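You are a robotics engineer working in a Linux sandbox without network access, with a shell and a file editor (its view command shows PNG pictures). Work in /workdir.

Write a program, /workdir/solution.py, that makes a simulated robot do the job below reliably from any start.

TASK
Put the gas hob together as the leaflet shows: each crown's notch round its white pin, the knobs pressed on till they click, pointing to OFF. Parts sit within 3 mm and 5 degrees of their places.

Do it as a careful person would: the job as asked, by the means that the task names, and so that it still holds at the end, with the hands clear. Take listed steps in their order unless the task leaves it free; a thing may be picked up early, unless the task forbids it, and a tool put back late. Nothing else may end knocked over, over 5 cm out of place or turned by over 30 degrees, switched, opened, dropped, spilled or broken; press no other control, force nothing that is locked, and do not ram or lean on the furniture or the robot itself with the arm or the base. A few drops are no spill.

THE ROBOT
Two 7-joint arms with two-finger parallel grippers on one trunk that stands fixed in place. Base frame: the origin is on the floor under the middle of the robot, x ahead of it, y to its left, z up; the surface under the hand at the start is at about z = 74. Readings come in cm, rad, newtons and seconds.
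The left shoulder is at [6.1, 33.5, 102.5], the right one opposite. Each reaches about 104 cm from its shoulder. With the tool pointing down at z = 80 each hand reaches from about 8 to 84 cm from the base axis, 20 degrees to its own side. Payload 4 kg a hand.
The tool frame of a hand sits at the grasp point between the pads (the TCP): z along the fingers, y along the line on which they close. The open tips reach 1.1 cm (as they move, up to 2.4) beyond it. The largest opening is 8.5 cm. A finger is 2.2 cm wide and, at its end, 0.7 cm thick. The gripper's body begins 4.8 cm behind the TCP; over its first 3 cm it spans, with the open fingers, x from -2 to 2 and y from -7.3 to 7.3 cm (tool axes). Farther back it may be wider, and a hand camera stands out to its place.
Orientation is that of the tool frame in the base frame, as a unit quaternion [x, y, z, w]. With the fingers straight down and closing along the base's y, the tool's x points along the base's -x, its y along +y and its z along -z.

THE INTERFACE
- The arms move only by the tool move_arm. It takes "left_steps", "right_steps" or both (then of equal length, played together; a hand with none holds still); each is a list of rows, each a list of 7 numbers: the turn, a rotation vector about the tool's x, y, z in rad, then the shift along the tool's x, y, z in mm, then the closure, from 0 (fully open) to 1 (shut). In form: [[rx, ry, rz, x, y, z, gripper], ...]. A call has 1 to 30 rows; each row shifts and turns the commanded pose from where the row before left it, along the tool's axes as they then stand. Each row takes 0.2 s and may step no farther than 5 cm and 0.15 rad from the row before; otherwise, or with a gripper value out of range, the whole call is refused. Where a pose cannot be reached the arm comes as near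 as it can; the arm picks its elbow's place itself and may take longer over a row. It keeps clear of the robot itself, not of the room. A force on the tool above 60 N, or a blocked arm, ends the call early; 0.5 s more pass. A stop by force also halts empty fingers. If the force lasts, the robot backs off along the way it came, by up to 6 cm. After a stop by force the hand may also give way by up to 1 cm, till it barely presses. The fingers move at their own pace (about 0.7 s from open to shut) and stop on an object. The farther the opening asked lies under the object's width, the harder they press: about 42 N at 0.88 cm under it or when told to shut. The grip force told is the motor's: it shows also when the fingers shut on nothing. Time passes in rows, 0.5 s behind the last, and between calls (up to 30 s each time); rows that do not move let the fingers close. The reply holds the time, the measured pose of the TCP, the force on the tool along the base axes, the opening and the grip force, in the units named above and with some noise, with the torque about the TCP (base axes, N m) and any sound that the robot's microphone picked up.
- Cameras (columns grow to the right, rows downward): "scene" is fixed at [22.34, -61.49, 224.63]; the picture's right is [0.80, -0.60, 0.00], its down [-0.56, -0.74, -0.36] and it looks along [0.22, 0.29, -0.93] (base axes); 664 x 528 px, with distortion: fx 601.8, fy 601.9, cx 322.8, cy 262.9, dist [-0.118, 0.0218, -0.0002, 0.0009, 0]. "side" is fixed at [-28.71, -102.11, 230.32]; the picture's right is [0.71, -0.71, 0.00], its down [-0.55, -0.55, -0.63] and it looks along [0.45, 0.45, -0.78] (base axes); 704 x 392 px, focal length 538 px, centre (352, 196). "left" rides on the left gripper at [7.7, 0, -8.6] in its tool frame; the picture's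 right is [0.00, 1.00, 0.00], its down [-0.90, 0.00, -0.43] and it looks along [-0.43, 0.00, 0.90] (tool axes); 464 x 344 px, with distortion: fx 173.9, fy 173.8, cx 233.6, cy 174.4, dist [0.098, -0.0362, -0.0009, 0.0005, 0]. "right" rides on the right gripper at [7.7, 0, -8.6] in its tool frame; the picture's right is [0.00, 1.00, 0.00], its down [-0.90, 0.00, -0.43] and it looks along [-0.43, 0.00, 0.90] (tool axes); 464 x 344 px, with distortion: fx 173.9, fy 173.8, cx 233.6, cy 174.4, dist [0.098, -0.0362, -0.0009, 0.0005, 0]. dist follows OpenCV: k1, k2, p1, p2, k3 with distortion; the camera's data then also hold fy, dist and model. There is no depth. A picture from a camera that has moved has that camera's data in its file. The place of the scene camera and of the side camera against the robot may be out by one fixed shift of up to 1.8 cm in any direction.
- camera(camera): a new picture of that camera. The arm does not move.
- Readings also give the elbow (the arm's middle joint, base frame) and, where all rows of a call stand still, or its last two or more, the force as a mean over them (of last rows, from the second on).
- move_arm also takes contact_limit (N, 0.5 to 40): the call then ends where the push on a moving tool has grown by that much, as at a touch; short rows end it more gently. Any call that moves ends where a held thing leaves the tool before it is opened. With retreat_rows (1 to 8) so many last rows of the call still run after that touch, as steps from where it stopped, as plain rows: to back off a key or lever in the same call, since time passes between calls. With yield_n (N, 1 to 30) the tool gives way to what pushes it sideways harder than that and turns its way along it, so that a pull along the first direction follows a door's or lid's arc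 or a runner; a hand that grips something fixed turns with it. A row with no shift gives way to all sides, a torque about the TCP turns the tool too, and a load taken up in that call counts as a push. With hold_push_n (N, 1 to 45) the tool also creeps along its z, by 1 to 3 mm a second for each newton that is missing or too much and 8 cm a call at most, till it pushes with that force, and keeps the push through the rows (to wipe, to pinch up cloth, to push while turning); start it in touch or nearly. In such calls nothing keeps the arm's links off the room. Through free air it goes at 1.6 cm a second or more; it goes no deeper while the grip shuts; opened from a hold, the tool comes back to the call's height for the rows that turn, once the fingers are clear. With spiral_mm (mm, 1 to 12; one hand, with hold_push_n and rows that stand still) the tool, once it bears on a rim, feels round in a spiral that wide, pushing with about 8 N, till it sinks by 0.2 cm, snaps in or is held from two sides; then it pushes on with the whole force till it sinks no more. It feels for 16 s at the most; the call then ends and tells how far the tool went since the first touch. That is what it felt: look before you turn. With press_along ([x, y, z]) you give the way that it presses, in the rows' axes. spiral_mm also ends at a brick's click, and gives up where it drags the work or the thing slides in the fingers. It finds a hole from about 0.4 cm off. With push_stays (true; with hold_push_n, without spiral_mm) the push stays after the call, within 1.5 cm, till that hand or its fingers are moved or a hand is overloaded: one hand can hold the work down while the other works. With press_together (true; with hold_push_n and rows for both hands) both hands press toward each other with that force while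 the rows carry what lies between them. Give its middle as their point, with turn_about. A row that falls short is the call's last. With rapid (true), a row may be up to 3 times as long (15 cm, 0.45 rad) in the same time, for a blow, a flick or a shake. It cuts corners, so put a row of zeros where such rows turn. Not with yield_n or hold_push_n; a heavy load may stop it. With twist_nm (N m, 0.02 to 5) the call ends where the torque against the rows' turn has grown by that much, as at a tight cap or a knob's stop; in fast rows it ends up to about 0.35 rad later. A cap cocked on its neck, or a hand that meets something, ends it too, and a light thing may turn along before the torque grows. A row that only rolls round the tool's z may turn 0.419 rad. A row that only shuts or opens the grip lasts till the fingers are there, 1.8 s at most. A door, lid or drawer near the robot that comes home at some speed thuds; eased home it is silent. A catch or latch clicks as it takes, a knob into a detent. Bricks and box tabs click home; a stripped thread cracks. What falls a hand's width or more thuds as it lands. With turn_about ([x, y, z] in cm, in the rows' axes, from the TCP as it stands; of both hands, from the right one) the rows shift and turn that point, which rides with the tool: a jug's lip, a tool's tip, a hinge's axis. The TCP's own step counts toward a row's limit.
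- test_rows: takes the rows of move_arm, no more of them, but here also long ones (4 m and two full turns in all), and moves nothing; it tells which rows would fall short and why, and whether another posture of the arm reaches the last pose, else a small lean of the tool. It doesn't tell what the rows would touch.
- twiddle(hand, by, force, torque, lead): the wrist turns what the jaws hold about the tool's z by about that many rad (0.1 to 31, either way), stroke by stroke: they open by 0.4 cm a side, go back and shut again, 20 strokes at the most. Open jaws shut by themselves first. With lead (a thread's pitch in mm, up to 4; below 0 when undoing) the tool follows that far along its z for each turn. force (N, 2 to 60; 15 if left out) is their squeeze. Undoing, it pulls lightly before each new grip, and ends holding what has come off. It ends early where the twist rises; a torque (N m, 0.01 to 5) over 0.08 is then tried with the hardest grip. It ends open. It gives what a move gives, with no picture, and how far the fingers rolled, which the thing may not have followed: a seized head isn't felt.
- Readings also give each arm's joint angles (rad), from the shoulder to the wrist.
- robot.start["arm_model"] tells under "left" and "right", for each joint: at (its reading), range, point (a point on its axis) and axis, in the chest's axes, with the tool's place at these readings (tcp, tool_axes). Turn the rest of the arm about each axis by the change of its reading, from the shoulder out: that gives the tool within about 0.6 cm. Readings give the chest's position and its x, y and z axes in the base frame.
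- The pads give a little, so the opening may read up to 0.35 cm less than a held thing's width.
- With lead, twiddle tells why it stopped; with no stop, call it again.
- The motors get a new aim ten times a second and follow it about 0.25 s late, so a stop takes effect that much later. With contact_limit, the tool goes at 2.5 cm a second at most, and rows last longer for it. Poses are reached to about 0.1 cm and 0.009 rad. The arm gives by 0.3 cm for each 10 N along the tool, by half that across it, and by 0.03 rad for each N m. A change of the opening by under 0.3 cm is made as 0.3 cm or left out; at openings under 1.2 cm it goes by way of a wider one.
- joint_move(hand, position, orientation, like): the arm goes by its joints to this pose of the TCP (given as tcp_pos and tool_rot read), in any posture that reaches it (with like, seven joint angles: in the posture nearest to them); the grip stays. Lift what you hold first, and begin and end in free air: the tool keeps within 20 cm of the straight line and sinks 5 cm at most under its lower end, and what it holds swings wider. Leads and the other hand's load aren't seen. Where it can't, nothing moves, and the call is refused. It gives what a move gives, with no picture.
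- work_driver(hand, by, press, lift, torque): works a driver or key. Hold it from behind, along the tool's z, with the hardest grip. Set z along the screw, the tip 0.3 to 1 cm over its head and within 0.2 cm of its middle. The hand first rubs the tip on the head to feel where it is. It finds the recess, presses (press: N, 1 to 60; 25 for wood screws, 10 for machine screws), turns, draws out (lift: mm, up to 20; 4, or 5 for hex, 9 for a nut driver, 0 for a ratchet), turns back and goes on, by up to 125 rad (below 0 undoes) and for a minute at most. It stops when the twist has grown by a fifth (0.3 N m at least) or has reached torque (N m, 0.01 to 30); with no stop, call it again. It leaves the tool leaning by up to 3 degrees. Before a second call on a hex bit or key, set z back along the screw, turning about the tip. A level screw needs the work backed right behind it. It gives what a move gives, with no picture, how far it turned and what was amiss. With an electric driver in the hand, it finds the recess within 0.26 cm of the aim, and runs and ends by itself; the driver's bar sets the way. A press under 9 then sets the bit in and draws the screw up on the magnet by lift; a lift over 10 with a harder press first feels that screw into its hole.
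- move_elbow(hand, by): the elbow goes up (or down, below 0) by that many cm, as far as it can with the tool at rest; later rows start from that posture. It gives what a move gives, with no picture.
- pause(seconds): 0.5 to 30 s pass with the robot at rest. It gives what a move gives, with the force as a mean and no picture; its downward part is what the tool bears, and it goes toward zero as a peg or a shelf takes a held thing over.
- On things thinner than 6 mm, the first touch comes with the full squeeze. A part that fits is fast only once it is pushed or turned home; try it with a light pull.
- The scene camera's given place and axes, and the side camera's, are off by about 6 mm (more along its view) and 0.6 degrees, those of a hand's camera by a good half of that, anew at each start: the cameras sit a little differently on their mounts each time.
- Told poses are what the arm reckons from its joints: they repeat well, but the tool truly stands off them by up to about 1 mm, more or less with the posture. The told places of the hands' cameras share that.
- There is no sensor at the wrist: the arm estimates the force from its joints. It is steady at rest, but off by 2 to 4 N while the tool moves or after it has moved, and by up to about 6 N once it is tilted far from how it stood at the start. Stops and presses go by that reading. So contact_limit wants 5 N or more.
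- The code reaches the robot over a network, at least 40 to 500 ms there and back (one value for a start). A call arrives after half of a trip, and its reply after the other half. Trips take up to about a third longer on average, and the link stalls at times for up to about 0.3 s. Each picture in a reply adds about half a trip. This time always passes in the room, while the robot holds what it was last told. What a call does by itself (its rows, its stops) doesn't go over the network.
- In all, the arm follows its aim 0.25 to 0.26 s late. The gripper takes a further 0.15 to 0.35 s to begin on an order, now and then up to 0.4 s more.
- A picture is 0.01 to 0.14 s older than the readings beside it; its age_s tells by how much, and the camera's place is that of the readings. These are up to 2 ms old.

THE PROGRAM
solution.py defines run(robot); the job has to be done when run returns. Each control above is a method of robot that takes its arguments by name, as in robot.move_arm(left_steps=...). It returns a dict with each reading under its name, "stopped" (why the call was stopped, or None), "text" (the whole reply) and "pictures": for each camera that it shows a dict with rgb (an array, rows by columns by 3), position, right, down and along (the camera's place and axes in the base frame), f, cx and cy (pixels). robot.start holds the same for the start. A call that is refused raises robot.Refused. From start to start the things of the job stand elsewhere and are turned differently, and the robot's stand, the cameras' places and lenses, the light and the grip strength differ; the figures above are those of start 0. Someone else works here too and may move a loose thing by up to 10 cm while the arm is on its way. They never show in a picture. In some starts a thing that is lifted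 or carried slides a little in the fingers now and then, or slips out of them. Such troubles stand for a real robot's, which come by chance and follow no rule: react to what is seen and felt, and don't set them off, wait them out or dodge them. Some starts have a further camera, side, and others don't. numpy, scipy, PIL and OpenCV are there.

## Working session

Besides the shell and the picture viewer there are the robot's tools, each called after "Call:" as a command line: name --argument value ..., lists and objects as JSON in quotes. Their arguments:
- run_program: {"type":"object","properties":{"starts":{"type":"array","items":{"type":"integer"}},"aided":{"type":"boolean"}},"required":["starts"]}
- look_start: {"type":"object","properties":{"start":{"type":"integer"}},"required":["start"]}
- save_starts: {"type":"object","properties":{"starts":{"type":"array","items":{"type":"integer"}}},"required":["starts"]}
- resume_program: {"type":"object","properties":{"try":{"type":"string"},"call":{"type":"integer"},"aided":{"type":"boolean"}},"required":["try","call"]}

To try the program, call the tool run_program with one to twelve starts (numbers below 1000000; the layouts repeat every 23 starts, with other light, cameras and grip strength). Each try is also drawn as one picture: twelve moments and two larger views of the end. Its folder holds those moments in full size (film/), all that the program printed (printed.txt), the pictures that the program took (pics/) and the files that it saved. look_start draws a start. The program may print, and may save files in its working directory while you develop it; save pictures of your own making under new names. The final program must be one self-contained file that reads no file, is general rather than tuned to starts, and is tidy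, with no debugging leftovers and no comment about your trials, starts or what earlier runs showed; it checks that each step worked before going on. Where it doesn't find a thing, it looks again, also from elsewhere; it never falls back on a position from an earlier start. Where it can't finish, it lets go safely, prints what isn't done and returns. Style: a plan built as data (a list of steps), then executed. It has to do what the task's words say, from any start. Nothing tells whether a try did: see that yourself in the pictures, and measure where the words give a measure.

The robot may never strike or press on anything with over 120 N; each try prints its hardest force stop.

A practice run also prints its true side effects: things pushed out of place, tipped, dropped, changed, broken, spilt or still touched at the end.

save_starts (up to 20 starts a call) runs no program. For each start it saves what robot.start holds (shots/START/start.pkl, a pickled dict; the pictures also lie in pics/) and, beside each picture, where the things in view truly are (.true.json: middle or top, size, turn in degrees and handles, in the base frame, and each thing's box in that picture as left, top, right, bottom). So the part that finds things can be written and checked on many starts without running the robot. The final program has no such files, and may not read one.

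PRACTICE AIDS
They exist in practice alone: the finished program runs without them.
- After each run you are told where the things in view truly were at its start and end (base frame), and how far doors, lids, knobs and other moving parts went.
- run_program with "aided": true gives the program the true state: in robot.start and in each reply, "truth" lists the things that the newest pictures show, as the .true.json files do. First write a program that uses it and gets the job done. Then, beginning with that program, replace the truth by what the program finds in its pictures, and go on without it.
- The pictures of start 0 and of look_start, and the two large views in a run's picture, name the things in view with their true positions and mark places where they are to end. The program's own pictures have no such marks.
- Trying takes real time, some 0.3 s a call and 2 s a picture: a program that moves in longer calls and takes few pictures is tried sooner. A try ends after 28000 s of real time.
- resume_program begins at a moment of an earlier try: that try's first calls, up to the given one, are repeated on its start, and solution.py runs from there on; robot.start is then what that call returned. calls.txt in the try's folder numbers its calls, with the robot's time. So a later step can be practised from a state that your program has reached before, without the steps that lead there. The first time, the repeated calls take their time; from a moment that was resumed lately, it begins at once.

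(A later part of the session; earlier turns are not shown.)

```bash
cd /workdir && cat src/c_motion.py
```

```text
# --------------------------------------------------------------------------------------- motion


class Trouble(Exception):
    """Something did not go as it should."""


class Slipped(Trouble):
    """A held part has left the fingers."""

    def __init__(self, part):
        super().__init__(f"the {part.kind.name} has slipped out of the fingers")
        self.part = part


class Hemmed(Trouble):
    """There is no room for the fingers about a part."""


class Hopeless(Exception):
    """The job can't be finished."""


def cloud(solid, step):
    """Points on a solid's edges and across it, about a step apart."""
    points = []
    for piece in solid:
        shares = np.linspace(0, 1, int(norm(np.ptp(piece, axis=0)) / step) + 2)[:, None, None, None]
        between = (piece[:, None] * shares + piece * (1 - shares)).reshape(-1, 3)
        points += [piece, between[np.unique((between / step).round(), axis=0, return_index=True)[1]]]
    return np.concatenate(points)


@cache
def hand_points(opening):
    fingers = finger_solid(opening)
    return np.concatenate([cloud(fingers[:4], 0.6), cloud(fingers[4:], 1.5), cloud(PALM_SOLID, 3.0)])


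class Ground:
    """A map of how high things stand on a floor about the hob."""

    CELL, HALF = 0.2, 90

    def __init__(self, hob, solid, floor):
        self.corner = hob[:2, 3] - self.HALF
        heights = np.full((round(2 * self.HALF / self.CELL),) * 2, floor, np.float32)
        for piece in sorted(solid, key=lambda piece: piece[:, 2].max()):
            if piece[:, 2].max() > floor:
                corners = ((piece[:, :2] - self.corner)[:, ::-1] / self.CELL * 8).round().astype(np.int32)
                cv2.fillConvexPoly(heights, cv2.convexHull(corners), piece[:, 2].max(), shift=3)
        self.widened = {0: heights}

    def height(self, points, margin):
        """The greatest height within a margin of each point."""
        if margin not in self.widened:
            disc = cv2.getStructuringElement(cv2.MORPH_ELLIPSE, (2 * round(margin / self.CELL) + 1,) * 2)
            self.widened[margin] = cv2.dilate(self.widened[0], disc)
        index = np.clip((points[..., :2] - self.corner) / self.CELL + 0.5, 0, len(self.widened[0]) - 1).astype(int)
        return self.widened[margin][index[..., 0], index[..., 1]]

    def gap(self, points, margin):
        return (points[..., 2] - self.height(points, margin)).min(-1)

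    def crowding(self, points):
        """For each set of points a cost that grows as things stand nearer, and is endless where they touch."""
        return sum(np.where(self.gap(points, margin) < -0.2, cost, 0.0)
                   for margin, cost in ((0, np.inf), (0.2, 3.0), (0.4, 1.0), (0.8, 0.3), (1.4, 0.1)))


class Arm:
    UPPER, FORE, HAND = 42.1, 31.4, 30.95
    STILL = [0.0] * 6

    def __init__(self, robot, side):
        self.robot, self.side, self.sign = robot, side, 1 if side == "left" else -1
        chest = rigid(robot.start["chest position"], np.transpose(robot.start["chest axes"]))
        self.shoulder = carry(chest, np.array(robot.start["arm_model"][side]["point"]))[1]
        self.rest = tool_pose(self.shoulder + (16, 37 * self.sign, -5), 0.4 * self.sign)
        self.read(robot.start)
        self.camera_frame, self.camera_error = np.eye(4), np.zeros(6)
        self.closure = 0.0
        self.held = None  # the part between the fingers, its pose in tool axes
        self.hold = None
        self.clicked = False

    def read(self, reply):
        self.reply = reply
        rotation = Rotation.from_quat(reply[f"{self.side}_tool_rot"]).as_matrix()
        self.pose = rigid(reply[f"{self.side}_tcp_pos"], rotation)
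        self.opening = reply[f"{self.side}_opening"]
        self.joints = reply[f"{self.side}_joint angles"]

    def call(self, control, **arguments):
        try:
            self.read(getattr(self.robot, control)(**arguments))
        except self.robot.Refused as refusal:
            raise Trouble(f"the {self.side} arm has refused a move ({refusal})") from refusal

    def solid(self):
        return placed(finger_solid(np.clip(self.opening, 0, OPEN)) + PALM_SOLID, self.pose)

    def look(self):
        view = View(self.robot.camera(camera=self.side)["pictures"][self.side], self.camera_frame, self.camera_error)
        if self.camera_error.any():
            self.pose = view.told @ inv(CAMERA_MOUNT)
        return view.without(self.solid(), 3 if self.camera_error.any() else 10)

    def wrist(self, poses):
        return poses[..., :3, 3] - self.HAND * poses[..., :3, 2] - self.shoulder

    def azimuth(self, poses):
        wrist = self.wrist(poses)
        return np.arctan2(wrist[..., 1], wrist[..., 0])

    def bend(self, poses):
        """For each tool pose the angle between forearm and tool, the elbow being up."""
        wrist = self.wrist(poses)
        span, azimuth = norm(wrist, axis=-1), self.azimuth(poses)
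        at_wrist = (span ** 2 + self.FORE ** 2 - self.UPPER ** 2) / (2 * span * self.FORE)
        slope = np.arcsin(wrist[..., 2] / span) - np.arccos(np.clip(at_wrist, -1, 1))
        forearm = np.stack([np.cos(slope) * np.cos(azimuth), np.cos(slope) * np.sin(azimuth), np.sin(slope)], -1)
        return np.arccos(np.clip((forearm * poses[..., :3, 2]).sum(-1), -1, 1))

    def strain(self, poses):
        """For each tool pose a cost that grows towards the joints' limits, and is endless out of reach."""
        span, bend = norm(self.wrist(poses), axis=-1), self.bend(poses)
        turn = np.abs(wrap(yaw_of(poses) - self.azimuth(poses)))
        cost = (0.05 * turn ** 2 + np.maximum(turn - 2.2, 0) + 0.1 * np.maximum(span - 68, 0)
                + 6 * np.maximum(0.4 - bend, 0) + 2 * np.maximum(bend - 1.7, 0) + 20 * poses[..., 2, 1] ** 2)
        return np.where((span < 72) & (span > 27) & (bend < 1.87) & (turn < 2.5), cost, np.inf)

    def figures(self, pose, turn=0.0):
        """A pose as the wrist's x and y, the TCP's z, yaw, lean and roll; the yaw lies near the azimuth plus turn."""
        yaw, pitch, roll = Rotation.from_matrix((pose @ FLIP)[:3, :3]).as_euler("ZYX")
        near = self.azimuth(pose) + turn
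        return np.array([*self.wrist(pose)[:2], pose[2, 3], near + wrap(yaw - near), -pitch, roll])

    def between(self, start, goal, shares):
        """Poses on the way on which the wrist goes straight and the hand turns within its range."""
        figures = start + np.outer(shares, goal - start)
        poses = np.array([tool_pose((0, 0, z), *angles) for _, _, z, *angles in figures])
        poses[:, :2, 3] = figures[:, :2] - self.wrist(poses)[:, :2]
        return poses

    def here(self):
        return self.figures(self.pose, 0.0 if self.twisted() else -self.sign * self.joints[6])

    def leg(self, start, goal, pace):
        """Rows from start to goal of at most pace each, easing in and out."""
        shares = np.linspace(0, 1, 21)
        steps = self.differences(self.between(start, goal, shares))
        effort = np.cumsum([0, *np.maximum(norm(steps[:, 3:], axis=1) / 10 / pace, norm(steps[:, :3], axis=1) / 0.13)])
        count = int(effort[-1]) + (3 if effort[-1] > 1 else 1)
        if count > 28:
            return self.leg(start, (start + goal) / 2, pace) + self.leg((start + goal) / 2, goal, pace)
        speeds = np.minimum(3, np.minimum(np.arange(count), np.arange(count)[::-1]) + 1)
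        marks = np.interp(np.cumsum(speeds) / speeds.sum() * effort[-1], effort + 1e-9 * shares, shares)
        return [self.differences(self.between(start, goal, [0, *marks[:-1], 1])).tolist()]

    @staticmethod
    def differences(poses):
        steps = inv(poses[:-1]) @ poses[1:]
        return np.c_[Rotation.from_matrix(steps[:, :3, :3]).as_rotvec(), 10 * steps[:, :3, 3]]

    def send(self, rows, **options):
        self.call("move_arm", **{f"{self.side}_steps": [[*row, self.closure] for row in rows]}, **options)
        self.clicked |= any(sound in str(self.reply.get("heard")) for sound in ("snap", "click"))
        if self.held and (self.opening < self.hold.width - 0.45 or "left the tool" in self.reply["text"]):
            raise Slipped(self.release())
        return self.reply["stopped"]

    def grip(self, part):
        """Closes the fingers on a part, which comes to lie midway between them."""
        self.set_opening(0)
        if abs(self.opening + 0.05 - self.hold.width) > 0.35:
            raise Trouble(f"the fingers did not close on the {part.kind.name} as they should")
        self.held = Part(part.kind, inv(self.pose) @ part.pose)
        self.held.pose[1, 3] = 0.0

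    def release(self):
        """Gives the held part as it stands in the room, and no longer counts it as held."""
        part, self.held = Part(self.held.kind, self.pose @ self.held.pose), None
        return part

    def twisted(self):
        """Whether the shoulder or the wrist has gone over to its other side."""
        return self.joints[1] < 0 or self.joints[5] < 0

    def settle(self):
        """Brings an arm with an empty hand back to its usual posture, the elbow up, if it has strayed from that."""
        if self.twisted():
            nearer = -0.3 * self.wrist(self.pose)[:2] * (norm(self.wrist(self.pose)[:2]) > 50)
            for shift in ((0, 0, 6), (*nearer, max(self.shoulder[2] + 2 - self.pose[2, 3], 0))):
                with suppress(Trouble):
                    self.move(rigid(shift) @ self.pose, 4.0)
            if self.pose[2, 3] > self.shoulder[2] - 5:
                self.call("joint_move", hand=self.side, position=self.rest[:3, 3].tolist(),
                          orientation=Rotation.from_matrix(self.rest[:3, :3]).as_quat().tolist(),
                          like=[-float(self.azimuth(self.rest)), 0.3, 0.0, 1.8, 0.0, 1.0, 0.0])
        elif abs(self.joints[2]) > 0.6:
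            self.call("move_elbow", hand=self.side, by=15.0)

    def follow(self, stations, pace):
        """Goes through free air by stations given as figures, and checks that the hand has come to the last."""
        calls = [[]]
        for start, goal in zip([self.here(), *stations], stations):
            if np.abs(goal - start).max() > 1e-4:
                for rows in self.leg(start, goal, pace):
                    if len(calls[-1]) + len(rows) > 28:
                        calls.append([])
                    calls[-1] += rows
        calls[-1] += [self.STILL]
        for rows in calls:
            if self.send(rows):
                raise Trouble(f"the {self.side} hand was stopped on its way")
            if "out of reach" in self.reply["text"]:
                raise Trouble(f"the {self.side} hand can't go that way")
        miss = np.abs(self.here() - stations[-1])
        if miss[2] > 1.5 or miss[:2].max() > 2.5 or miss[3:].max() > 0.1:
            raise Trouble(f"the {self.side} hand fell short")

    def move(self, goal, pace=2.0):
        """A short straight move through free air."""
        self.follow([self.figures(goal, self.here()[3] - self.azimuth(self.pose))], pace)

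    def travel(self, goal, ground, hub):
        """Rises, crosses no higher than the ground demands, and comes straight down to the goal."""
        points = np.concatenate([hand_points(round(min(self.opening, OPEN))), hand_points(0)])
        if self.held:
            points = np.concatenate([points, cloud(self.held.solid(), 1.5)])
        else:
            self.settle()
        start, end = self.here(), self.figures(goal)
        routes = [[start, end]]
        for share, upright in product((0.25, 0.5, 0.75), (False, True)):
            _, _, z, yaw, lean, roll = middle = start + share * (end - start)
            x, y = self.between(middle, middle, [0])[0, :2, 3]
            drawn_in = tool_pose((min(x, hub), y, z), yaw, 0.0 if upright else lean, roll)
            routes.append([start, self.figures(drawn_in, yaw - self.azimuth(drawn_in)), end])

        def rated(route):
            poses = np.concatenate([self.between(a, b, np.linspace(0, 1, 25)) for a, b in zip(route, route[1:])])
            height = (poses[:, 2, 3] - ground.gap(carry(poses, points), 1.6)).max() + 1.2
            poses[:, 2, 3] = np.maximum(poses[:, 2, 3], height)
            awkward = 40 * max(0.4 - self.bend(poses).min(), 0) + 10 * np.isinf(self.strain(poses)).mean()
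            return height + len(route) + awkward, height, route

        _, height, route = min(map(rated, routes), key=lambda rating: rating[0])
        above = [np.array([*station[:2], max(station[2], height), *station[3:]]) for station in route]
        self.follow([*above, end], 3.0 if self.held else 4.5)

    def set_opening(self, opening):
        self.closure = float(np.clip(1 - opening / OPEN, 0, 1))
        self.send([self.STILL])

    def lower(self, goal, limit):
        """Lines up over a goal and goes straight down to it, slowly at the end; tells whether a touch ended that."""
        if np.abs(self.pose - goal)[:2].max() > 0.3 or np.abs(self.pose - goal)[:3, :3].max() > 0.03:
            self.move(raised(goal, self.pose[2, 3] - goal[2, 3]))
        height = self.pose[2, 3] - goal[2, 3]
        slow = min(height, 0.9)
        heights = [height, *np.linspace(height, slow, int((height - slow) / 0.5) + 2), *np.linspace(slow, 0, 6)[1:]]
        rows = self.differences(np.array([self.pose, *[raised(goal, height) for height in heights]]))
        return bool(self.send(rows.tolist(), contact_limit=limit))

    def feel(self, shift, rows, limit):
        """Shifts the tool along its own axes till the push has grown by a limit; tells whether it has."""
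        return bool(self.send([[0, 0, 0, *np.multiply(shift, 10 / rows)]] * rows, contact_limit=limit))
```

```bash
cd /workdir && sed -n 1,380p src/d_job.py
```

```text
# ---------------------------------------------------------------------------------------- holds

ALL_ROUND = np.radians(range(-180, 180, 15))


@dataclass(eq=False)
class Hold:
    """A way to have a part between the fingers."""
    tool: np.ndarray  # the tool's pose in the part's axes
    lean: float
    width: float
    slack: float  # how much wider the fingers stand before and after
    cost: float
    final: bool  # whether the part can be seated in this hold

    def from_below(self):
        return self.tool[2, 2] > 0


def holds_at(point, yaws, width, slack, final=True, leans=(0, 10, 20, 30, 40, 50, -10, -20)):
    """Holds whose pads reach down to a point, at each of some yaws and leans."""
    holds = []
    for yaw, lean in product(yaws, np.radians(leans)):
        tips = level(*point, yaw) @ tool_pose((PAD * np.sin(lean), 0, PAD * abs(np.sin(lean))), 0, lean)
        cost = 4 * lean ** 2 + 0.5 * abs(lean) + (0.0 if final else 0.3)
        holds.append(Hold(tips @ level(0, 0, -tip_reach(width)), lean, width, slack, cost, final))
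    return holds


@cache
def holds_of(kind):
    def from_below(point, *shape):
        """Holds for when the part lies upside down, the point being given as it then lies."""
        holds = holds_at(point, *shape, False, (0, 10, 20, 30, 40, 50))
        return [replace(hold, tool=over(kind.height / 2) @ hold.tool) for hold in holds]

    across = (2 * kind.radius, 1.2)
    if kind.family == "crown":  # to seat it, the pads have to be clear of the notch and of the pin
        clear, near = np.radians([-45, -15, 15, 45, 135, 165, 195, 225]), np.radians([-105, -75, 75, 105])
        return (holds_at((0, 0, 0.3), clear, *across) + holds_at((0, 0, 0.3), near, *across, final=False)
                + from_below((0, 0, 0.3), [*clear, *near], *across))
    if kind.family == "cap":
        return holds_at((0, 0, 0.4), [0], *across) + from_below((0, 0, 0.2), [0], *across)
    if kind is BEZEL:
        return holds_at((0, 0, 0.2), [0], *across) + from_below((0, 0, 0.2), [0], *across)
    if kind is SUPPORT:
        return holds_at((3, 0, 3.5), [0, np.pi], 0.64, 1.4) + from_below((3, 0, 0.2), [0, np.pi], 0.64, 1.4)
    return (holds_at((0, 0, 1.68), [0, np.pi], 1.2, 1.4)
            + holds_at((0, 0, 0.25), ALL_ROUND[::2], *across, False, (0, 10, 20, 30, 45, 60, -15, -30))
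            + from_below((0, 0, 1.6), ALL_ROUND[::2], *across))


def tools_at(kind, pose):
    """The tool's poses at a part in this pose: for each of its holds, a row of those that are alike."""
    turns = np.array([level(0, 0, 0, yaw) for yaw in np.arange(0, 2 * np.pi - 0.01, kind.period or np.pi / 12)])
    return pose @ turns @ np.array([hold.tool for hold in holds_of(kind)])[:, None]


def best_tools(arm, kind, pose, ground):
    """For each hold of a kind: what it costs an arm at a part in this pose, and the best tool pose for it."""
    holds, tools = holds_of(kind), tools_at(kind, pose)
    costs = np.where(tools[..., 2, 2] < -0.35, arm.strain(tools) + arm.strain(raised(tools, 8)), np.inf)
    for hold, tool, cost in zip(holds, tools, costs):
        usable = np.isfinite(cost)
        points = np.concatenate([hand_points(hold.width), hand_points(hold.width + hold.slack)])
        cost[usable] += ground.crowding(carry(tool[usable], points))
    return costs.min(1), tools[np.arange(len(holds)), costs.argmin(1)]


@dataclass
class Transfer:
    cost: float
    arm: Arm
    hold: Hold
    pick: np.ndarray  # the tool's poses
    put: np.ndarray
    final: bool

    @property
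    def goal(self):
        return self.put @ inv(self.hold.tool)


def best_transfer(kind, picks, puts, final, failed):
    """The cheapest way for one of the arms, given best_tools for each arm at both ends, and the holds that failed."""
    holds, transfers = holds_of(kind), []
    for arm in picks:
        own = [hold.cost + failed[arm, hold] if hold.final or not final else np.inf for hold in holds]
        costs = picks[arm][0] + puts[arm][0] + own
        best = np.argmin(costs)
        transfers.append(Transfer(costs[best], arm, holds[best], picks[arm][1][best], puts[arm][1][best], final))
    return min(transfers, key=lambda transfer: transfer.cost)


# ----------------------------------------------------------------------------------------- plan


@dataclass(frozen=True)
class Step:
    kind: Kind
    place: str
    seat: tuple  # x, y, z and yaw in the hob's axes
    push: float = 0.0  # the force with which it is pressed home till it clicks

    def __str__(self):
        return f"{self.kind.name} on the {self.place}"

    def miss(self, hob, pose):
        """How far a pose is off the seat, as a share of what can be let pass."""
        kind, off = self.kind, inv(hob @ level(*self.seat)) @ pose
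        turn = abs(wrap(yaw_of(off), kind.period)) if kind.period else 0.0
        rise = off[2, 3] + 0.5 * kind.radius * tilt_of(off)
        return max(norm(off[:2, 3]) / 0.25, turn / 0.06, rise / (0.55 * kind.ledge))


PLAN = [
    *[Step(CROWNS[size], f"{size} burner", (x, y, 0.6, np.pi)) for size, (x, y, _) in BURNERS.items()],
    *[Step(CAPS[size], f"{size} burner", (x, y, 1.66, 0.0)) for size, (x, y, _) in BURNERS.items()],
    *[Step(SUPPORT, f"{size} burner", (x, y, 0.0, 0.0)) for size, (x, y, _) in BURNERS.items()],
    *[Step(BEZEL, f"{name} spindle", (x, y, 0.0, 0.0)) for name, (x, y) in SPINDLES.items()],
    *[Step(KNOB, f"{name} spindle", (x, y, 0.95, 0.0), push=40.0) for name, (x, y) in SPINDLES.items()],
]


# ---------------------------------------------------------------------------- what stands where


class Worktop:
    """What is known of the hob, the leaflet and the parts."""

    def __init__(self, hob, leaflet):
        self.hob, self.leaflet = hob, leaflet
        self.loose = []  # a part whose share is 0 has only been lost sight of about there
        self.seated = set()
        self.fallen = set()  # kinds of which a part may lie anyhow
        self.blocked = []  # spots that looked free, but where something was felt

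    def seat(self, step):
        return self.hob @ level(*step.seat)

    def parts(self):
        return [*self.loose, *[Part(step.kind, self.seat(step)) for step in PLAN if step in self.seated]]

    def missing(self, kind):
        return sum(part.kind is kind and part.share > 0 for part in self.parts()) < kind.count

    def table(self):
        return self.hob[2, 3] - PLATE_HEIGHT

    def floor(self, x, y):
        return self.hob[2, 3] if self.on_hob(x, y) else self.table()

    def lies_flat(self, part):
        return tilt_of(part.pose) < 0.06 and abs(part.pose[2, 3] - self.floor(*part.pose[:2, 3])) < 0.3

    def ground(self, without=None, least=0.0):
        solid = placed(HOB_SOLID, self.hob) + placed(LEAFLET_SOLID, self.leaflet)
        solid += [piece for part in self.parts() if part.share and part is not without for piece in part.solid()]
        return Ground(self.hob, solid, self.table() + least)

    def skyline(self):
        """The ground, with room for whatever may lie on it unseen."""
        lost = any(not part.share for part in self.loose)
        return self.ground(least=SUPPORT.height + (PLATE_HEIGHT + 2.0 if lost else 0.0))

    def local(self, x, y):
        return (inv(self.hob) @ (x, y, 0, 1))[:2]

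    def on_hob(self, x, y, margin=0.0):
        return np.all(np.abs(self.local(x, y)) < np.array(PLATE) + margin)

    def on_table(self, x, y, margin=0.0):
        inside = all(low + margin < value < high - margin for value, (low, high) in zip(self.local(x, y), WORKTOP))
        return inside and not self.on_hob(x, y, margin)

    def on_plate(self, x, y):
        """Whether a place on the hob is off the burners and the spindles."""
        taken = [*BURNERS.values(), *[(*spindle, 0.8) for spindle in SPINDLES.values()]]
        return self.on_hob(x, y) and all(norm(self.local(x, y) - (a, b)) > radius + 1 for a, b, radius in taken)

    def grid(self, xs, ys):
        """Points on the table and the plate, in rows along the hob's axes."""
        return np.array([(x, y, self.floor(x, y)) for x, y, _ in carry(self.hob, np.array(list(product(xs, ys, [0]))))])

    def free_spots(self, kind, ground):
        """A few places on the table or the plate, near the robot and well apart, with room for a part and fingers."""
        room = 1.42 * kind.radius + 0.6 if kind is SUPPORT else kind.radius + 1.8
        grid = self.grid(np.arange(-16, 14, 1.0), np.arange(-55, 56, 1.0))
        spots = []
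        for spot in sorted(grid[ground.gap(grid[:, None], room) > -0.05], key=lambda at: np.hypot(at[0], 0.7 * at[1])):
            if (len(spots) < 7 and all(norm(spot - other) > 9 for other in [*spots, *self.blocked])
                    and (self.on_table(*spot[:2], room) or self.on_hob(*spot[:2], -room))):
                spots.append(spot)
        return spots

    def unseat(self, step):
        """Counts a step's part as loose again, and gives it."""
        self.seated.remove(step)
        self.loose.append(Part(step.kind, self.seat(step)))
        return self.loose[-1]

    def lose(self, part):
        """Takes note that a part has fallen from where it was."""
        x, y = part.pose[:2, 3]
        self.loose.append(Part(part.kind, level(x, y, self.floor(x, y)), 0.0))
        self.fallen.add(part.kind)

    def take_in(self, view, centre, half):
        """Brings the list of loose parts up to date with what a view shows lying flat about a centre."""
        view = view.without(placed(LEAFLET_SOLID, self.leaflet))
        found = find_parts(view, centre, half, self.table(), self.on_table)
        if self.on_hob(*centre, half):
            found += find_parts(view, self.hob[:2, 3], 22, self.hob[2, 3], self.on_plate)
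        found = [part for part in found if sum(step.kind is part.kind for step in self.seated) < part.kind.count]

        def gone(part):
            corners = np.concatenate(part.solid())
            in_sight = view.shows(view.project(corners)).all() and np.abs(corners[:, :2] - centre).max() < half
            seen_anew = any(other.kind is part.kind and (apart(part.pose, other.pose) < 3 or part.kind.count == 1)
                            for other in found)
            return part.share and (in_sight and self.lies_flat(part) or seen_anew)

        self.loose = [part for part in self.loose if not gone(part)] + found
        self.loose = [part for part in self.loose if part.share or self.missing(part.kind)]
        return found

    def take_in_fallen(self, views, kind, centre, likely):
        """Looks in several views for a part that lies anyhow near a centre, a likely one first; gives it, or None."""
        known = [(HOB_MODEL[0].solid, self.hob), *[(part.kind.solid, part.pose) for part in self.parts() if part.share]]
        views = [view.beyond(known) for view in views]
        part = likely and measure(views, kind, likely.pose, FREE, rough=False)
        if not part or part.share < 0.75:
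            axis = np.arange(-1, 1, 0.045) * (6 if kind is SUPPORT else 9)
            places = np.array([(x, y, self.floor(x, y)) for x, y in centre + np.array(list(product(axis, axis)))])
            highest = self.ground().height(places, kind.radius) + max(kind.height / 2 + 0.8, min(kind.radius, 3.0))
            rises = kind.height / 2 + np.arange(-0.2, 9, 0.5)
            middles = np.concatenate([places[places[:, 2] + rise < highest] + (0, 0, rise) for rise in rises])
            part = find_fallen(views, kind, middles)
        part = either_way_up(views, part, self.floor(*part.middle()[:2]))
        if part.share < 0.55:
            return None
        self.loose = [other for other in self.loose if other.share or other.kind is not kind] + [part]
        return part

    def hob_in(self, view, covering):
        """The hob's pose as a view has it. If the hob has been shifted, that is taken note of."""
        view = view.without([piece for part in [*self.parts(), covering] for piece in part.solid()])
        hob, share, length = fit_pose([view], HOB_MODEL, self.hob, (0.1, 0.1, 0.03, 1e-4, 1e-4, 0.002), (3, 2, 2))
        if share > 0.55:
            return hob
        hob, share, length = fit_pose([view], HOB_MODEL, self.hob, FLAT, (14, 10, 6, 3, 2))
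        if share > 0.7 and length > 150:
            self.hob = hob
        return self.hob


# ------------------------------------------------------------------------------------------ job


class Job:
    def __init__(self, robot):
        self.robot = robot
        self.arms = [Arm(robot, side) for side in ("left", "right")]
        self.worktop = None
        self.scene_frame = np.eye(4)
        self.failed = Counter()  # how often each arm's holds have come to nothing

    # Going and looking

    def park(self, *arms):
        for arm in arms:
            if apart(arm.pose, arm.rest) > 3:
                self.travel(arm, arm.rest)

    def travel(self, arm, goal):
        if goal is not arm.rest:
            self.park(*[other for other in self.arms if other is not arm])
        arm.travel(goal, self.worktop.skyline(), self.worktop.hob[0, 3])

    def vantage(self, point, distance, slant, earlier):
        """The arm and the tool pose for a look at a point at some slant, and otherwise than in earlier views."""
        angles = np.array(list(product(ALL_ROUND, np.arange(-0.05, 1.0, 0.15), (0.25, 0.6) if slant else (0.25,))))
        tools = np.array([tool_pose(point, yaw, lean)
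                          @ level(*distance * np.array([np.sin(off), 0, -np.cos(off)]) - CAMERA_MOUNT[:3, 3])
                          for yaw, lean, off in angles])
        tools[:, 2, 3] += np.maximum(1.2 - self.worktop.skyline().gap(carry(tools, hand_points(OPEN)), 1.6), 0)
        sights = point - (tools @ CAMERA_MOUNT)[:, :3, 3]
        distances = norm(sights, axis=1)
        sights /= distances[:, None]
        costs = 4 * (np.arccos(np.minimum(-sights[:, 2], 1)) - slant) ** 2 + angles[:, 1] ** 2 + 0.1 * distances
        for view in earlier:
            costs += 6 * np.maximum(0.8 - norm(sights - view.sight(point), axis=1), 0)
        costs = np.array([costs + arm.strain(tools) + 0.003 * norm(tools[:, :2, 3] - arm.pose[:2, 3], axis=1)
                          + 0.5 * (apart(arm.pose, arm.rest) < 3) for arm in self.arms])
        side, best = np.unravel_index(costs.argmin(), costs.shape)
        return (self.arms[side], tools[best]) if np.isfinite(costs.min()) else (None, None)

    def look_at(self, part, slant=0.0, earlier=()):
        """A hand camera's view of a part's place, or None if that is out of reach."""
        point = part.middle() + (0, 0, part.kind.height / 2)
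        arm, tool = self.vantage(point, 20.0 if part.kind is SUPPORT or not part.share else 16.0, slant, earlier)
        if arm is None:
            return None
        arm.closure = 0.0
        self.travel(arm, tool)
        return arm.look()

    def scene_view(self):
        view = View(self.robot.camera(camera="scene")["pictures"]["scene"], self.scene_frame)
        return view.without([piece for arm in self.arms for piece in arm.solid()])

    def survey(self):
        self.park(*self.arms)
        self.worktop.take_in(self.scene_view(), self.worktop.hob[:2, 3], 70)

    # Setting up

    def first_views(self):
        """Views of the whole table: the scene camera's, then each hand's from high up."""
        for arm in self.arms:
            arm.follow([arm.figures(arm.rest)], 4.5)
        yield self.scene_view()
        for arm in self.arms:
            arm.follow([arm.figures(tool_pose((*arm.shoulder[:2] * (1, 0.3) + (52, 0), arm.shoulder[2] + 8), 0, 0.6))], 4.5)
            view = arm.look()
            arm.follow([arm.figures(arm.rest)], 4.5)
            yield view

    def set_up(self):
        """Finds the hob, the leaflet and the parts, and puts the cameras right by the hob."""
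        for view in self.first_views():
            seen = find_hob(view, (65, 0), 55, np.radians(range(-180, 180, 5)))
            if seen is not None:
                break
        else:
            raise Hopeless("the hob is not in sight")
        hob = level(*seen[:2, 3], TABLE_HEIGHT + PLATE_HEIGHT, yaw_of(seen))
        view.pose = hob @ inv(seen) @ view.pose
        self.worktop = Worktop(hob, find_leaflet(view, hob))
        hobs = [self.calibrate(arm) for arm in self.arms]
        self.worktop.hob = level(*np.mean(hobs, axis=0)[:3, 3], yaw_of(sum(hobs)))
        self.worktop.leaflet = self.worktop.hob @ inv(hob) @ self.worktop.leaflet
        self.park(*self.arms)
        view = self.scene_view()
        seen = find_hob(view, hob[:2, 3], 27, [yaw_of(hob)])
        if seen is not None:
            self.scene_frame = self.worktop.hob @ inv(seen)
            view.pose = self.scene_frame @ view.pose
            self.worktop.take_in(view, hob[:2, 3], 70)

    def calibrate(self, arm):
        """Looks at the hob with the hand turned four ways; gives the hob's pose as this arm has it."""
        hob = self.worktop.hob
        towards = (arm.shoulder - hob[:3, 3])[:2] / norm((arm.shoulder - hob[:3, 3])[:2])
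        azimuth = np.arctan2(-towards[1], -towards[0])
        for height in (11, 14, 9):
            views, shifts = [], []
            for turn, lean, back in ((1.6, 0.0, 9), (0.0, 0.05, 12), (0.0, 0.5, 3), (-1.6, 0.0, 9)):
                place = hob[:3, 3] + (*back * towards, height)
                self.travel(arm, tool_pose(place, azimuth + turn * arm.sign, lean))
                views.append(arm.look())
                shifts.append((arm.pose @ CAMERA_MOUNT - views[-1].told)[:3, 3])
            rough = find_hob(views[2], hob[:2, 3], 27, yaw_of(hob) + np.array([-0.04, 0, 0.04]))
            start = hob if rough is None else level(*rough[:2, 3], hob[2, 3], yaw_of(rough))
            error, found, share = calibrate(views, start)
            if share > 0.6:
                arm.camera_frame, arm.camera_error = rigid(np.mean(shifts, axis=0)), error
                return arm.camera_frame @ found
        raise Hopeless(f"the {arm.side} hand's camera does not show the hob as it should")

    # Finding a part

    def leads(self, kind):
        """Guesses at a part's place: what is known, then what the scene camera shows, then all over the table."""
        worktop = self.worktop

        def lost():
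            return [part for part in worktop.loose if part.kind is kind and not part.share]
```

```bash
cd /workdir && sed -n 380,700p src/d_job.py
```

```text
            return [part for part in worktop.loose if part.kind is kind and not part.share]

        def seen():
            for _ in range(3):
                parts = [part for part in worktop.loose if part.kind is kind and part.share]
                yield from sorted(parts, key=lambda part: (worktop.lies_flat(part), -part.pose[1, 3]))[:1]

        last = next((part.pose for part in [*lost(), *seen()]), worktop.hob)
        yield from lost()
        if not lost():
            yield from seen()
        self.survey()
        places = sorted(worktop.grid(range(-16, 33, 15), range(-60, 61, 15)), key=lambda at: apart(rigid(at), last))
        for count, place in enumerate(places):
            if not lost() or count > 5:
                yield from seen()
            yield Part(kind, rigid(place), 0.0)

    def look_for(self, guess):
        """The part at a guess, measured from near by: from above and, unless it surely lies flat, from two sides too."""
        worktop, kind = self.worktop, guess.kind
        views = [self.look_at(guess)]
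        if guess in worktop.loose and guess.share:
            worktop.loose.remove(guess)
        if views[0] is None:
            return None
        found = worktop.take_in(views[0], guess.pose[:2, 3], 16)
        part = next((part for part in found if part.kind is kind and apart(part.pose, guess.pose) < 3), None)
        if part and part.share > 0.65 and kind not in worktop.fallen:
            return part
        if not part and not worktop.missing(kind):
            return None
        for _ in range(2):
            views.append(self.look_at(part or guess, 1.2, views))
        if part:
            worktop.loose.remove(part)
        return worktop.take_in_fallen(views, kind, (part or guess).pose[:2, 3], part)

    def locate(self, kind):
        for guess in self.leads(kind):
            part = self.look_for(guess)
            if part:
                return part
        raise Hopeless(f"no {kind.name} is to be found")

    # Moving a part

    def choose(self, part, step=None):
        """The next transfer of a part: to a step's seat if that goes well, else to a free spot from which it does."""
        kind, ground = part.kind, self.worktop.ground(without=part)

        def at(pose):
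            return {arm: best_tools(arm, kind, pose, ground) for arm in self.arms}

        picks, puts = at(part.pose), step and at(self.worktop.seat(step))
        best, least = None, np.inf
        if step and self.worktop.lies_flat(part):
            best = best_transfer(kind, picks, puts, True, self.failed)
            least = best.cost - 2.0
        if least > 1.0:
            spots = [spot for spot in self.worktop.free_spots(kind, ground) if step or apart(rigid(spot), part.pose) > 14]
            for spot, yaw in product(spots, np.arange(0, kind.period or 0.1, np.pi / 4)):
                there = at(level(*spot, yaw))
                first = best_transfer(kind, picks, there, False, self.failed)
                cost = first.cost + (best_transfer(kind, there, puts, True, self.failed).cost if step else 0.0)
                if cost < least:
                    best, least = first, cost
        if best is None and tilt_of(part.pose) > np.pi / 2:
            best = best_transfer(kind, picks, picks, False, self.failed)
        if best is None or not np.isfinite(best.cost):
            raise Hemmed(f"the {kind.name} can't be gripped where it lies")
        return best

    def headroom(self, tool, opening):
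        """How far above a pose the hand, opened or not, is clear of everything that may lie about."""
        points = np.concatenate([hand_points(opening), hand_points(OPEN)])
        return max(0.8 - self.worktop.skyline().gap(carry(tool, points), 0.8), 1.0)

    def pick(self, part, transfer):
        arm, hold, kind = transfer.arm, transfer.hold, part.kind
        arm.closure, arm.hold = 0.0, hold
        self.travel(arm, raised(transfer.pick, self.headroom(transfer.pick, hold.width)))
        view = arm.look()
        pose, share, _ = fit_pose([view], kind.model, part.pose, (0.3, 0.3, 0.02, 1e-4, 1e-4, 0.03), (6, 4, 2, 2))
        if share < 0.4 or apart(pose, part.pose) > 0.5:
            raise Trouble(f"the {kind.name} is no longer where it was")
        grasp = rigid(pose[:3, 3] - part.pose[:3, 3]) @ transfer.pick
        arm.set_opening(hold.width + hold.slack)
        if arm.lower(grasp, 8.0) and arm.pose[2, 3] > grasp[2, 3] + 0.25:
            raise Trouble(f"the fingers met something beside the {kind.name}")
        arm.grip(Part(kind, grasp @ inv(hold.tool)))
        self.worktop.loose.remove(part)

    def hand_over(self, giver):
        """Turns a part the other way up by passing it to the other hand, whose fingers cross those that hold it."""
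        taker, = (arm for arm in self.arms if arm is not giver)
        kind, point = giver.held.kind, (self.worktop.hob[0, 3] - 9, 0, self.worktop.table() + 19)
        self.travel(giver, tool_pose(point, giver.sign * giver.hold.lean, 0, -giver.sign * np.pi / 2))
        part = Part(kind, giver.pose @ giver.held.pose)
        tools = tools_at(kind, part.pose)
        likeness = (tools * tool_pose((0, 0, 0), giver.sign * np.pi / 2, 1.2))[..., :3, :3].sum((-2, -1))
        best = np.unravel_index(likeness.argmax(), likeness.shape)
        taker.hold, taker.closure = holds_of(kind)[best[0]], 0.0
        taker.travel(tools[best] @ level(0, 0, -6), self.worktop.skyline(), self.worktop.hob[0, 3])
        try:
            taker.set_opening(taker.hold.width + 1.5 * taker.hold.slack)
            if taker.feel((0, 0, 6), 15, 8.0):
                raise Trouble(f"the {taker.side} hand has met something beside the {kind.name}")
            taker.grip(part)
            giver.release()
        finally:
            for arm in self.arms:
                if not arm.held:
                    arm.set_opening(arm.hold.width + 1.5 * arm.hold.slack)
                    arm.move(arm.pose @ level(0, 0, -7))
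        self.put_aside(taker)

    def against_bare(self, arm, tool):
        """A tool pose near this one from which the held part is seen against the bare plate or table."""
        ground, plate, points = self.worktop.ground(), self.worktop.hob[2, 3], cloud(arm.held.solid(), 1.5)
        tools = np.array([level(r * np.cos(a), r * np.sin(a), 0) for r in (0, 3, 5, 7) for a in ALL_ROUND[::2]]) @ tool
        gaps = ground.gap(carry(tools, np.concatenate([points, hand_points(arm.hold.width)])), 1.6)
        tools[:, 2, 3] += np.maximum(1.2 - gaps, 0)
        cameras = (tools @ CAMERA_MOUNT)[:, None, :3, 3]
        rays = carry(tools, points) - cameras
        behind = cameras + rays * (plate + 0.5 - cameras[..., 2:]) / rays[..., 2:]
        clutter = (ground.height(behind, 0.8) > plate + 0.1).mean(1)
        return tools[np.argmin(clutter + 0.02 * norm(tools[:, :3, 3] - tool[:3, 3], axis=1) + 0.2 * arm.strain(tools))]

    def regard(self, arm):
        """Measures the held part in the fingers; gives the hob's pose as the same picture has it."""
        view = arm.look()
        arm.held = fit_held(view, arm.pose, arm.held)
        return self.worktop.hob_in(view, Part(arm.held.kind, arm.pose @ arm.held.pose))

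    def seat_part(self, arm, goal, step):
        """Brings the held part over its seat, lowers it in by touch, and presses it home if it has to click."""
        kind, on_hob = step.kind, inv(self.worktop.hob) @ goal
        arm.clicked = False
        for leeway in (0.55, 0.85):
            above = raised(self.worktop.hob @ on_hob @ inv(arm.held.pose), kind.entry + 0.7)
            self.travel(arm, self.against_bare(arm, above) if kind.family in ("cap", "knob") else above)
            tool = self.regard(arm) @ on_hob @ inv(arm.held.pose)
            if apart(arm.pose, tool) > 1.0 or arm.pose[2, 3] < tool[2, 3] + kind.entry + 0.3:
                self.travel(arm, raised(tool, kind.entry + 0.7))
            arm.lower(raised(tool, -0.4), 6.0)
            if arm.pose[2, 3] < tool[2, 3] + leeway * kind.ledge:
                break
            arm.move(raised(arm.pose, 1.0))
        else:
            raise Trouble(f"the {kind.name} does not go down into its seat")
        if step.push and not arm.clicked:
            arm.feel(-4.4 * arm.pose[2, :3], 22, step.push)
            if not arm.clicked:
                raise Trouble(f"the {kind.name} has not clicked")
        return self.let_go(arm)

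    def set_down(self, arm, goal):
        self.travel(arm, raised(goal @ inv(arm.held.pose), 2.0))
        self.regard(arm)
        tool = goal @ inv(arm.held.pose)
        arm.lower(raised(tool, -0.8), 6.0)
        if arm.pose[2, 3] > tool[2, 3] + 0.7:
            self.worktop.blocked.append(goal[:3, 3])
            raise Trouble(f"there is something under the {arm.held.kind.name}")
        self.let_go(arm)

    def let_go(self, arm):
        """Opens the fingers a little and rises clear; gives the part that they held, if any."""
        part = arm.held and arm.release()
        if part:
            self.worktop.loose.append(part)
        arm.set_opening(max(arm.opening, arm.hold.width) + arm.hold.slack)
        arm.move(raised(arm.pose, self.headroom(arm.pose, arm.hold.width)))
        return part

    def put_aside(self, arm):
        """Sets the held part down on the free spot that is easiest to reach."""
        ground = self.worktop.ground()
        attitude = over(arm.held.kind.height / 2) if arm.hold.from_below() else np.eye(4)
        spots = self.worktop.free_spots(arm.held.kind, ground)
        goals = [level(*spot, yaw) @ attitude for spot in spots for yaw in ALL_ROUND]
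        tools = np.reshape(goals, (-1, 4, 4)) @ inv(arm.held.pose)
        costs = (arm.strain(tools) + arm.strain(raised(tools, 8)) + 0.02 * norm((tools - arm.pose)[:, :2, 3], axis=1)
                 + ground.crowding(carry(tools, hand_points(arm.hold.width + arm.hold.slack))))
        if not np.isfinite(costs).any():
            raise Hopeless(f"there is no room to put the {arm.held.kind.name} down")
        self.set_down(arm, goals[costs.argmin()])

    def make_room(self, part):
        """Moves the nearest thing that can be lifted away from a part."""
        worktop = self.worktop
        others = {other: None for other in worktop.loose if other is not part and other.share}
        others |= {Part(SUPPORT, worktop.seat(step)): step for step in worktop.seated if step.kind is SUPPORT}
        other = min(others, key=lambda other: apart(other.pose, part.pose) - other.kind.radius, default=None)
        if other is None or apart(other.pose, part.pose) > other.kind.radius + part.kind.radius + 5:
            raise Trouble(f"the {part.kind.name} is out of the fingers' reach")
        if others[other]:
            other = worktop.unseat(others[other])
        transfer = self.choose(other)
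        self.pick(other, transfer)
        self.put_down(transfer)

    def put_down(self, transfer):
        if transfer.hold.from_below():
            self.hand_over(transfer.arm)
        else:
            self.set_down(transfer.arm, transfer.goal)

    # Checking and carrying out the steps

    def inspect(self, step):
        """Whether a step's part sits as it should; if in doubt, it is looked at from a second side too."""
        worktop, kind, views = self.worktop, step.kind, []
        covers = [piece for other in worktop.seated if other.kind is SUPPORT and kind.family == "cap"
                  for piece in placed(SUPPORT.solid, worktop.seat(other))]
        for _ in range(2):
            expected = Part(kind, worktop.seat(step))
            views.append(self.look_at(expected, 0.7, views).without(covers))
            hob = worktop.hob_in(views[-1], expected)
            fits = [fit_pose(views, kind.model, hob @ level(*step.seat) @ level(0, 0, 0, turn), SEATED, (5, 3, 2, 2))
                    for turn in ((0, -0.12, 0.12) if kind.family == "crown" else (0,))]
            pose, share, _ = max(fits, key=lambda fitted: fitted[1])
            if (share > 0.55 and step.miss(hob, pose) < (2.0 if step.push else 1.0)
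                    and agreement(views, Part(kind, pose)) > -0.6):
                return True
        return False

    def advance(self, step):
        """Moves a step's part once: into its seat, or to a spot on the way there."""
        worktop, part = self.worktop, self.locate(step.kind)
        if step.miss(worktop.hob, part.pose) > 1:
            try:
                transfer = self.choose(part, step)
            except Hemmed:
                return self.make_room(part)
            self.failed[transfer.arm, transfer.hold] += 1
            self.pick(part, transfer)
            if not transfer.final:
                self.put_down(transfer)
            else:
                part = self.seat_part(transfer.arm, transfer.goal, step)
                if not self.inspect(step):
                    worktop.fallen.add(step.kind)
                    raise Trouble(f"the {step.kind.name} does not sit as it should")
            self.failed[transfer.arm, transfer.hold] -= 1
            if not transfer.final:
                return
        worktop.loose.remove(part)
        worktop.seated.add(step)

    def review(self):
        """Looks at the uppermost parts again, in case a falling one has hit them."""
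        for step in PLAN:
            if step.kind.family in ("cap", "support", "knob") and not self.inspect(step):
                self.worktop.unseat(step)
                self.worktop.fallen.add(step.kind)
                raise Trouble(f"the {step} no longer sits as it should")

    def recover(self, trouble):
        """Frees both hands after some trouble."""
        for _ in range(5):
            print(f"Trouble: {trouble}.")
            if isinstance(trouble, Slipped):
                self.worktop.lose(trouble.part)
            try:
                for arm in self.arms:
                    if arm.held:
                        self.put_aside(arm)
                    elif arm.closure > 0:
                        self.let_go(arm)
                        arm.closure = 0.0
                return
            except Trouble as further:
                trouble = further
        raise Hopeless(trouble)

    def undone(self):
        return [step for step in PLAN if not self.worktop or step not in self.worktop.seated]

    def work(self):
        tries = Counter()
        while self.undone():
            step = self.undone()[0]
            tries[step] += 1
            if tries[step] > 12:
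                raise Hopeless(f"the {step} has been tried too often")
            try:
                self.advance(step)
                if self.worktop.fallen and not self.undone() and tries["review"] < 3:
                    tries["review"] += 1
                    self.review()
            except Trouble as trouble:
                self.recover(trouble)

    def finish(self):
        """Lowers whatever is still held till it rests, lets go of it and takes the hands away."""
        for arm in self.arms:
            with suppress(Trouble):
                for _ in range(4):
                    if arm.held and arm.lower(raised(arm.pose, -5), 6.0):
                        self.let_go(arm)
            with suppress(Trouble):
                if self.worktop:
                    self.park(arm)


def run(robot):
    job = Job(robot)
    try:
        job.set_up()
        job.work()
    except (Trouble, Hopeless) as trouble:
        print(f"Stopped: {trouble}.")
    job.finish()
    for step in job.undone():
        print(f"Not done: {step}.")
```

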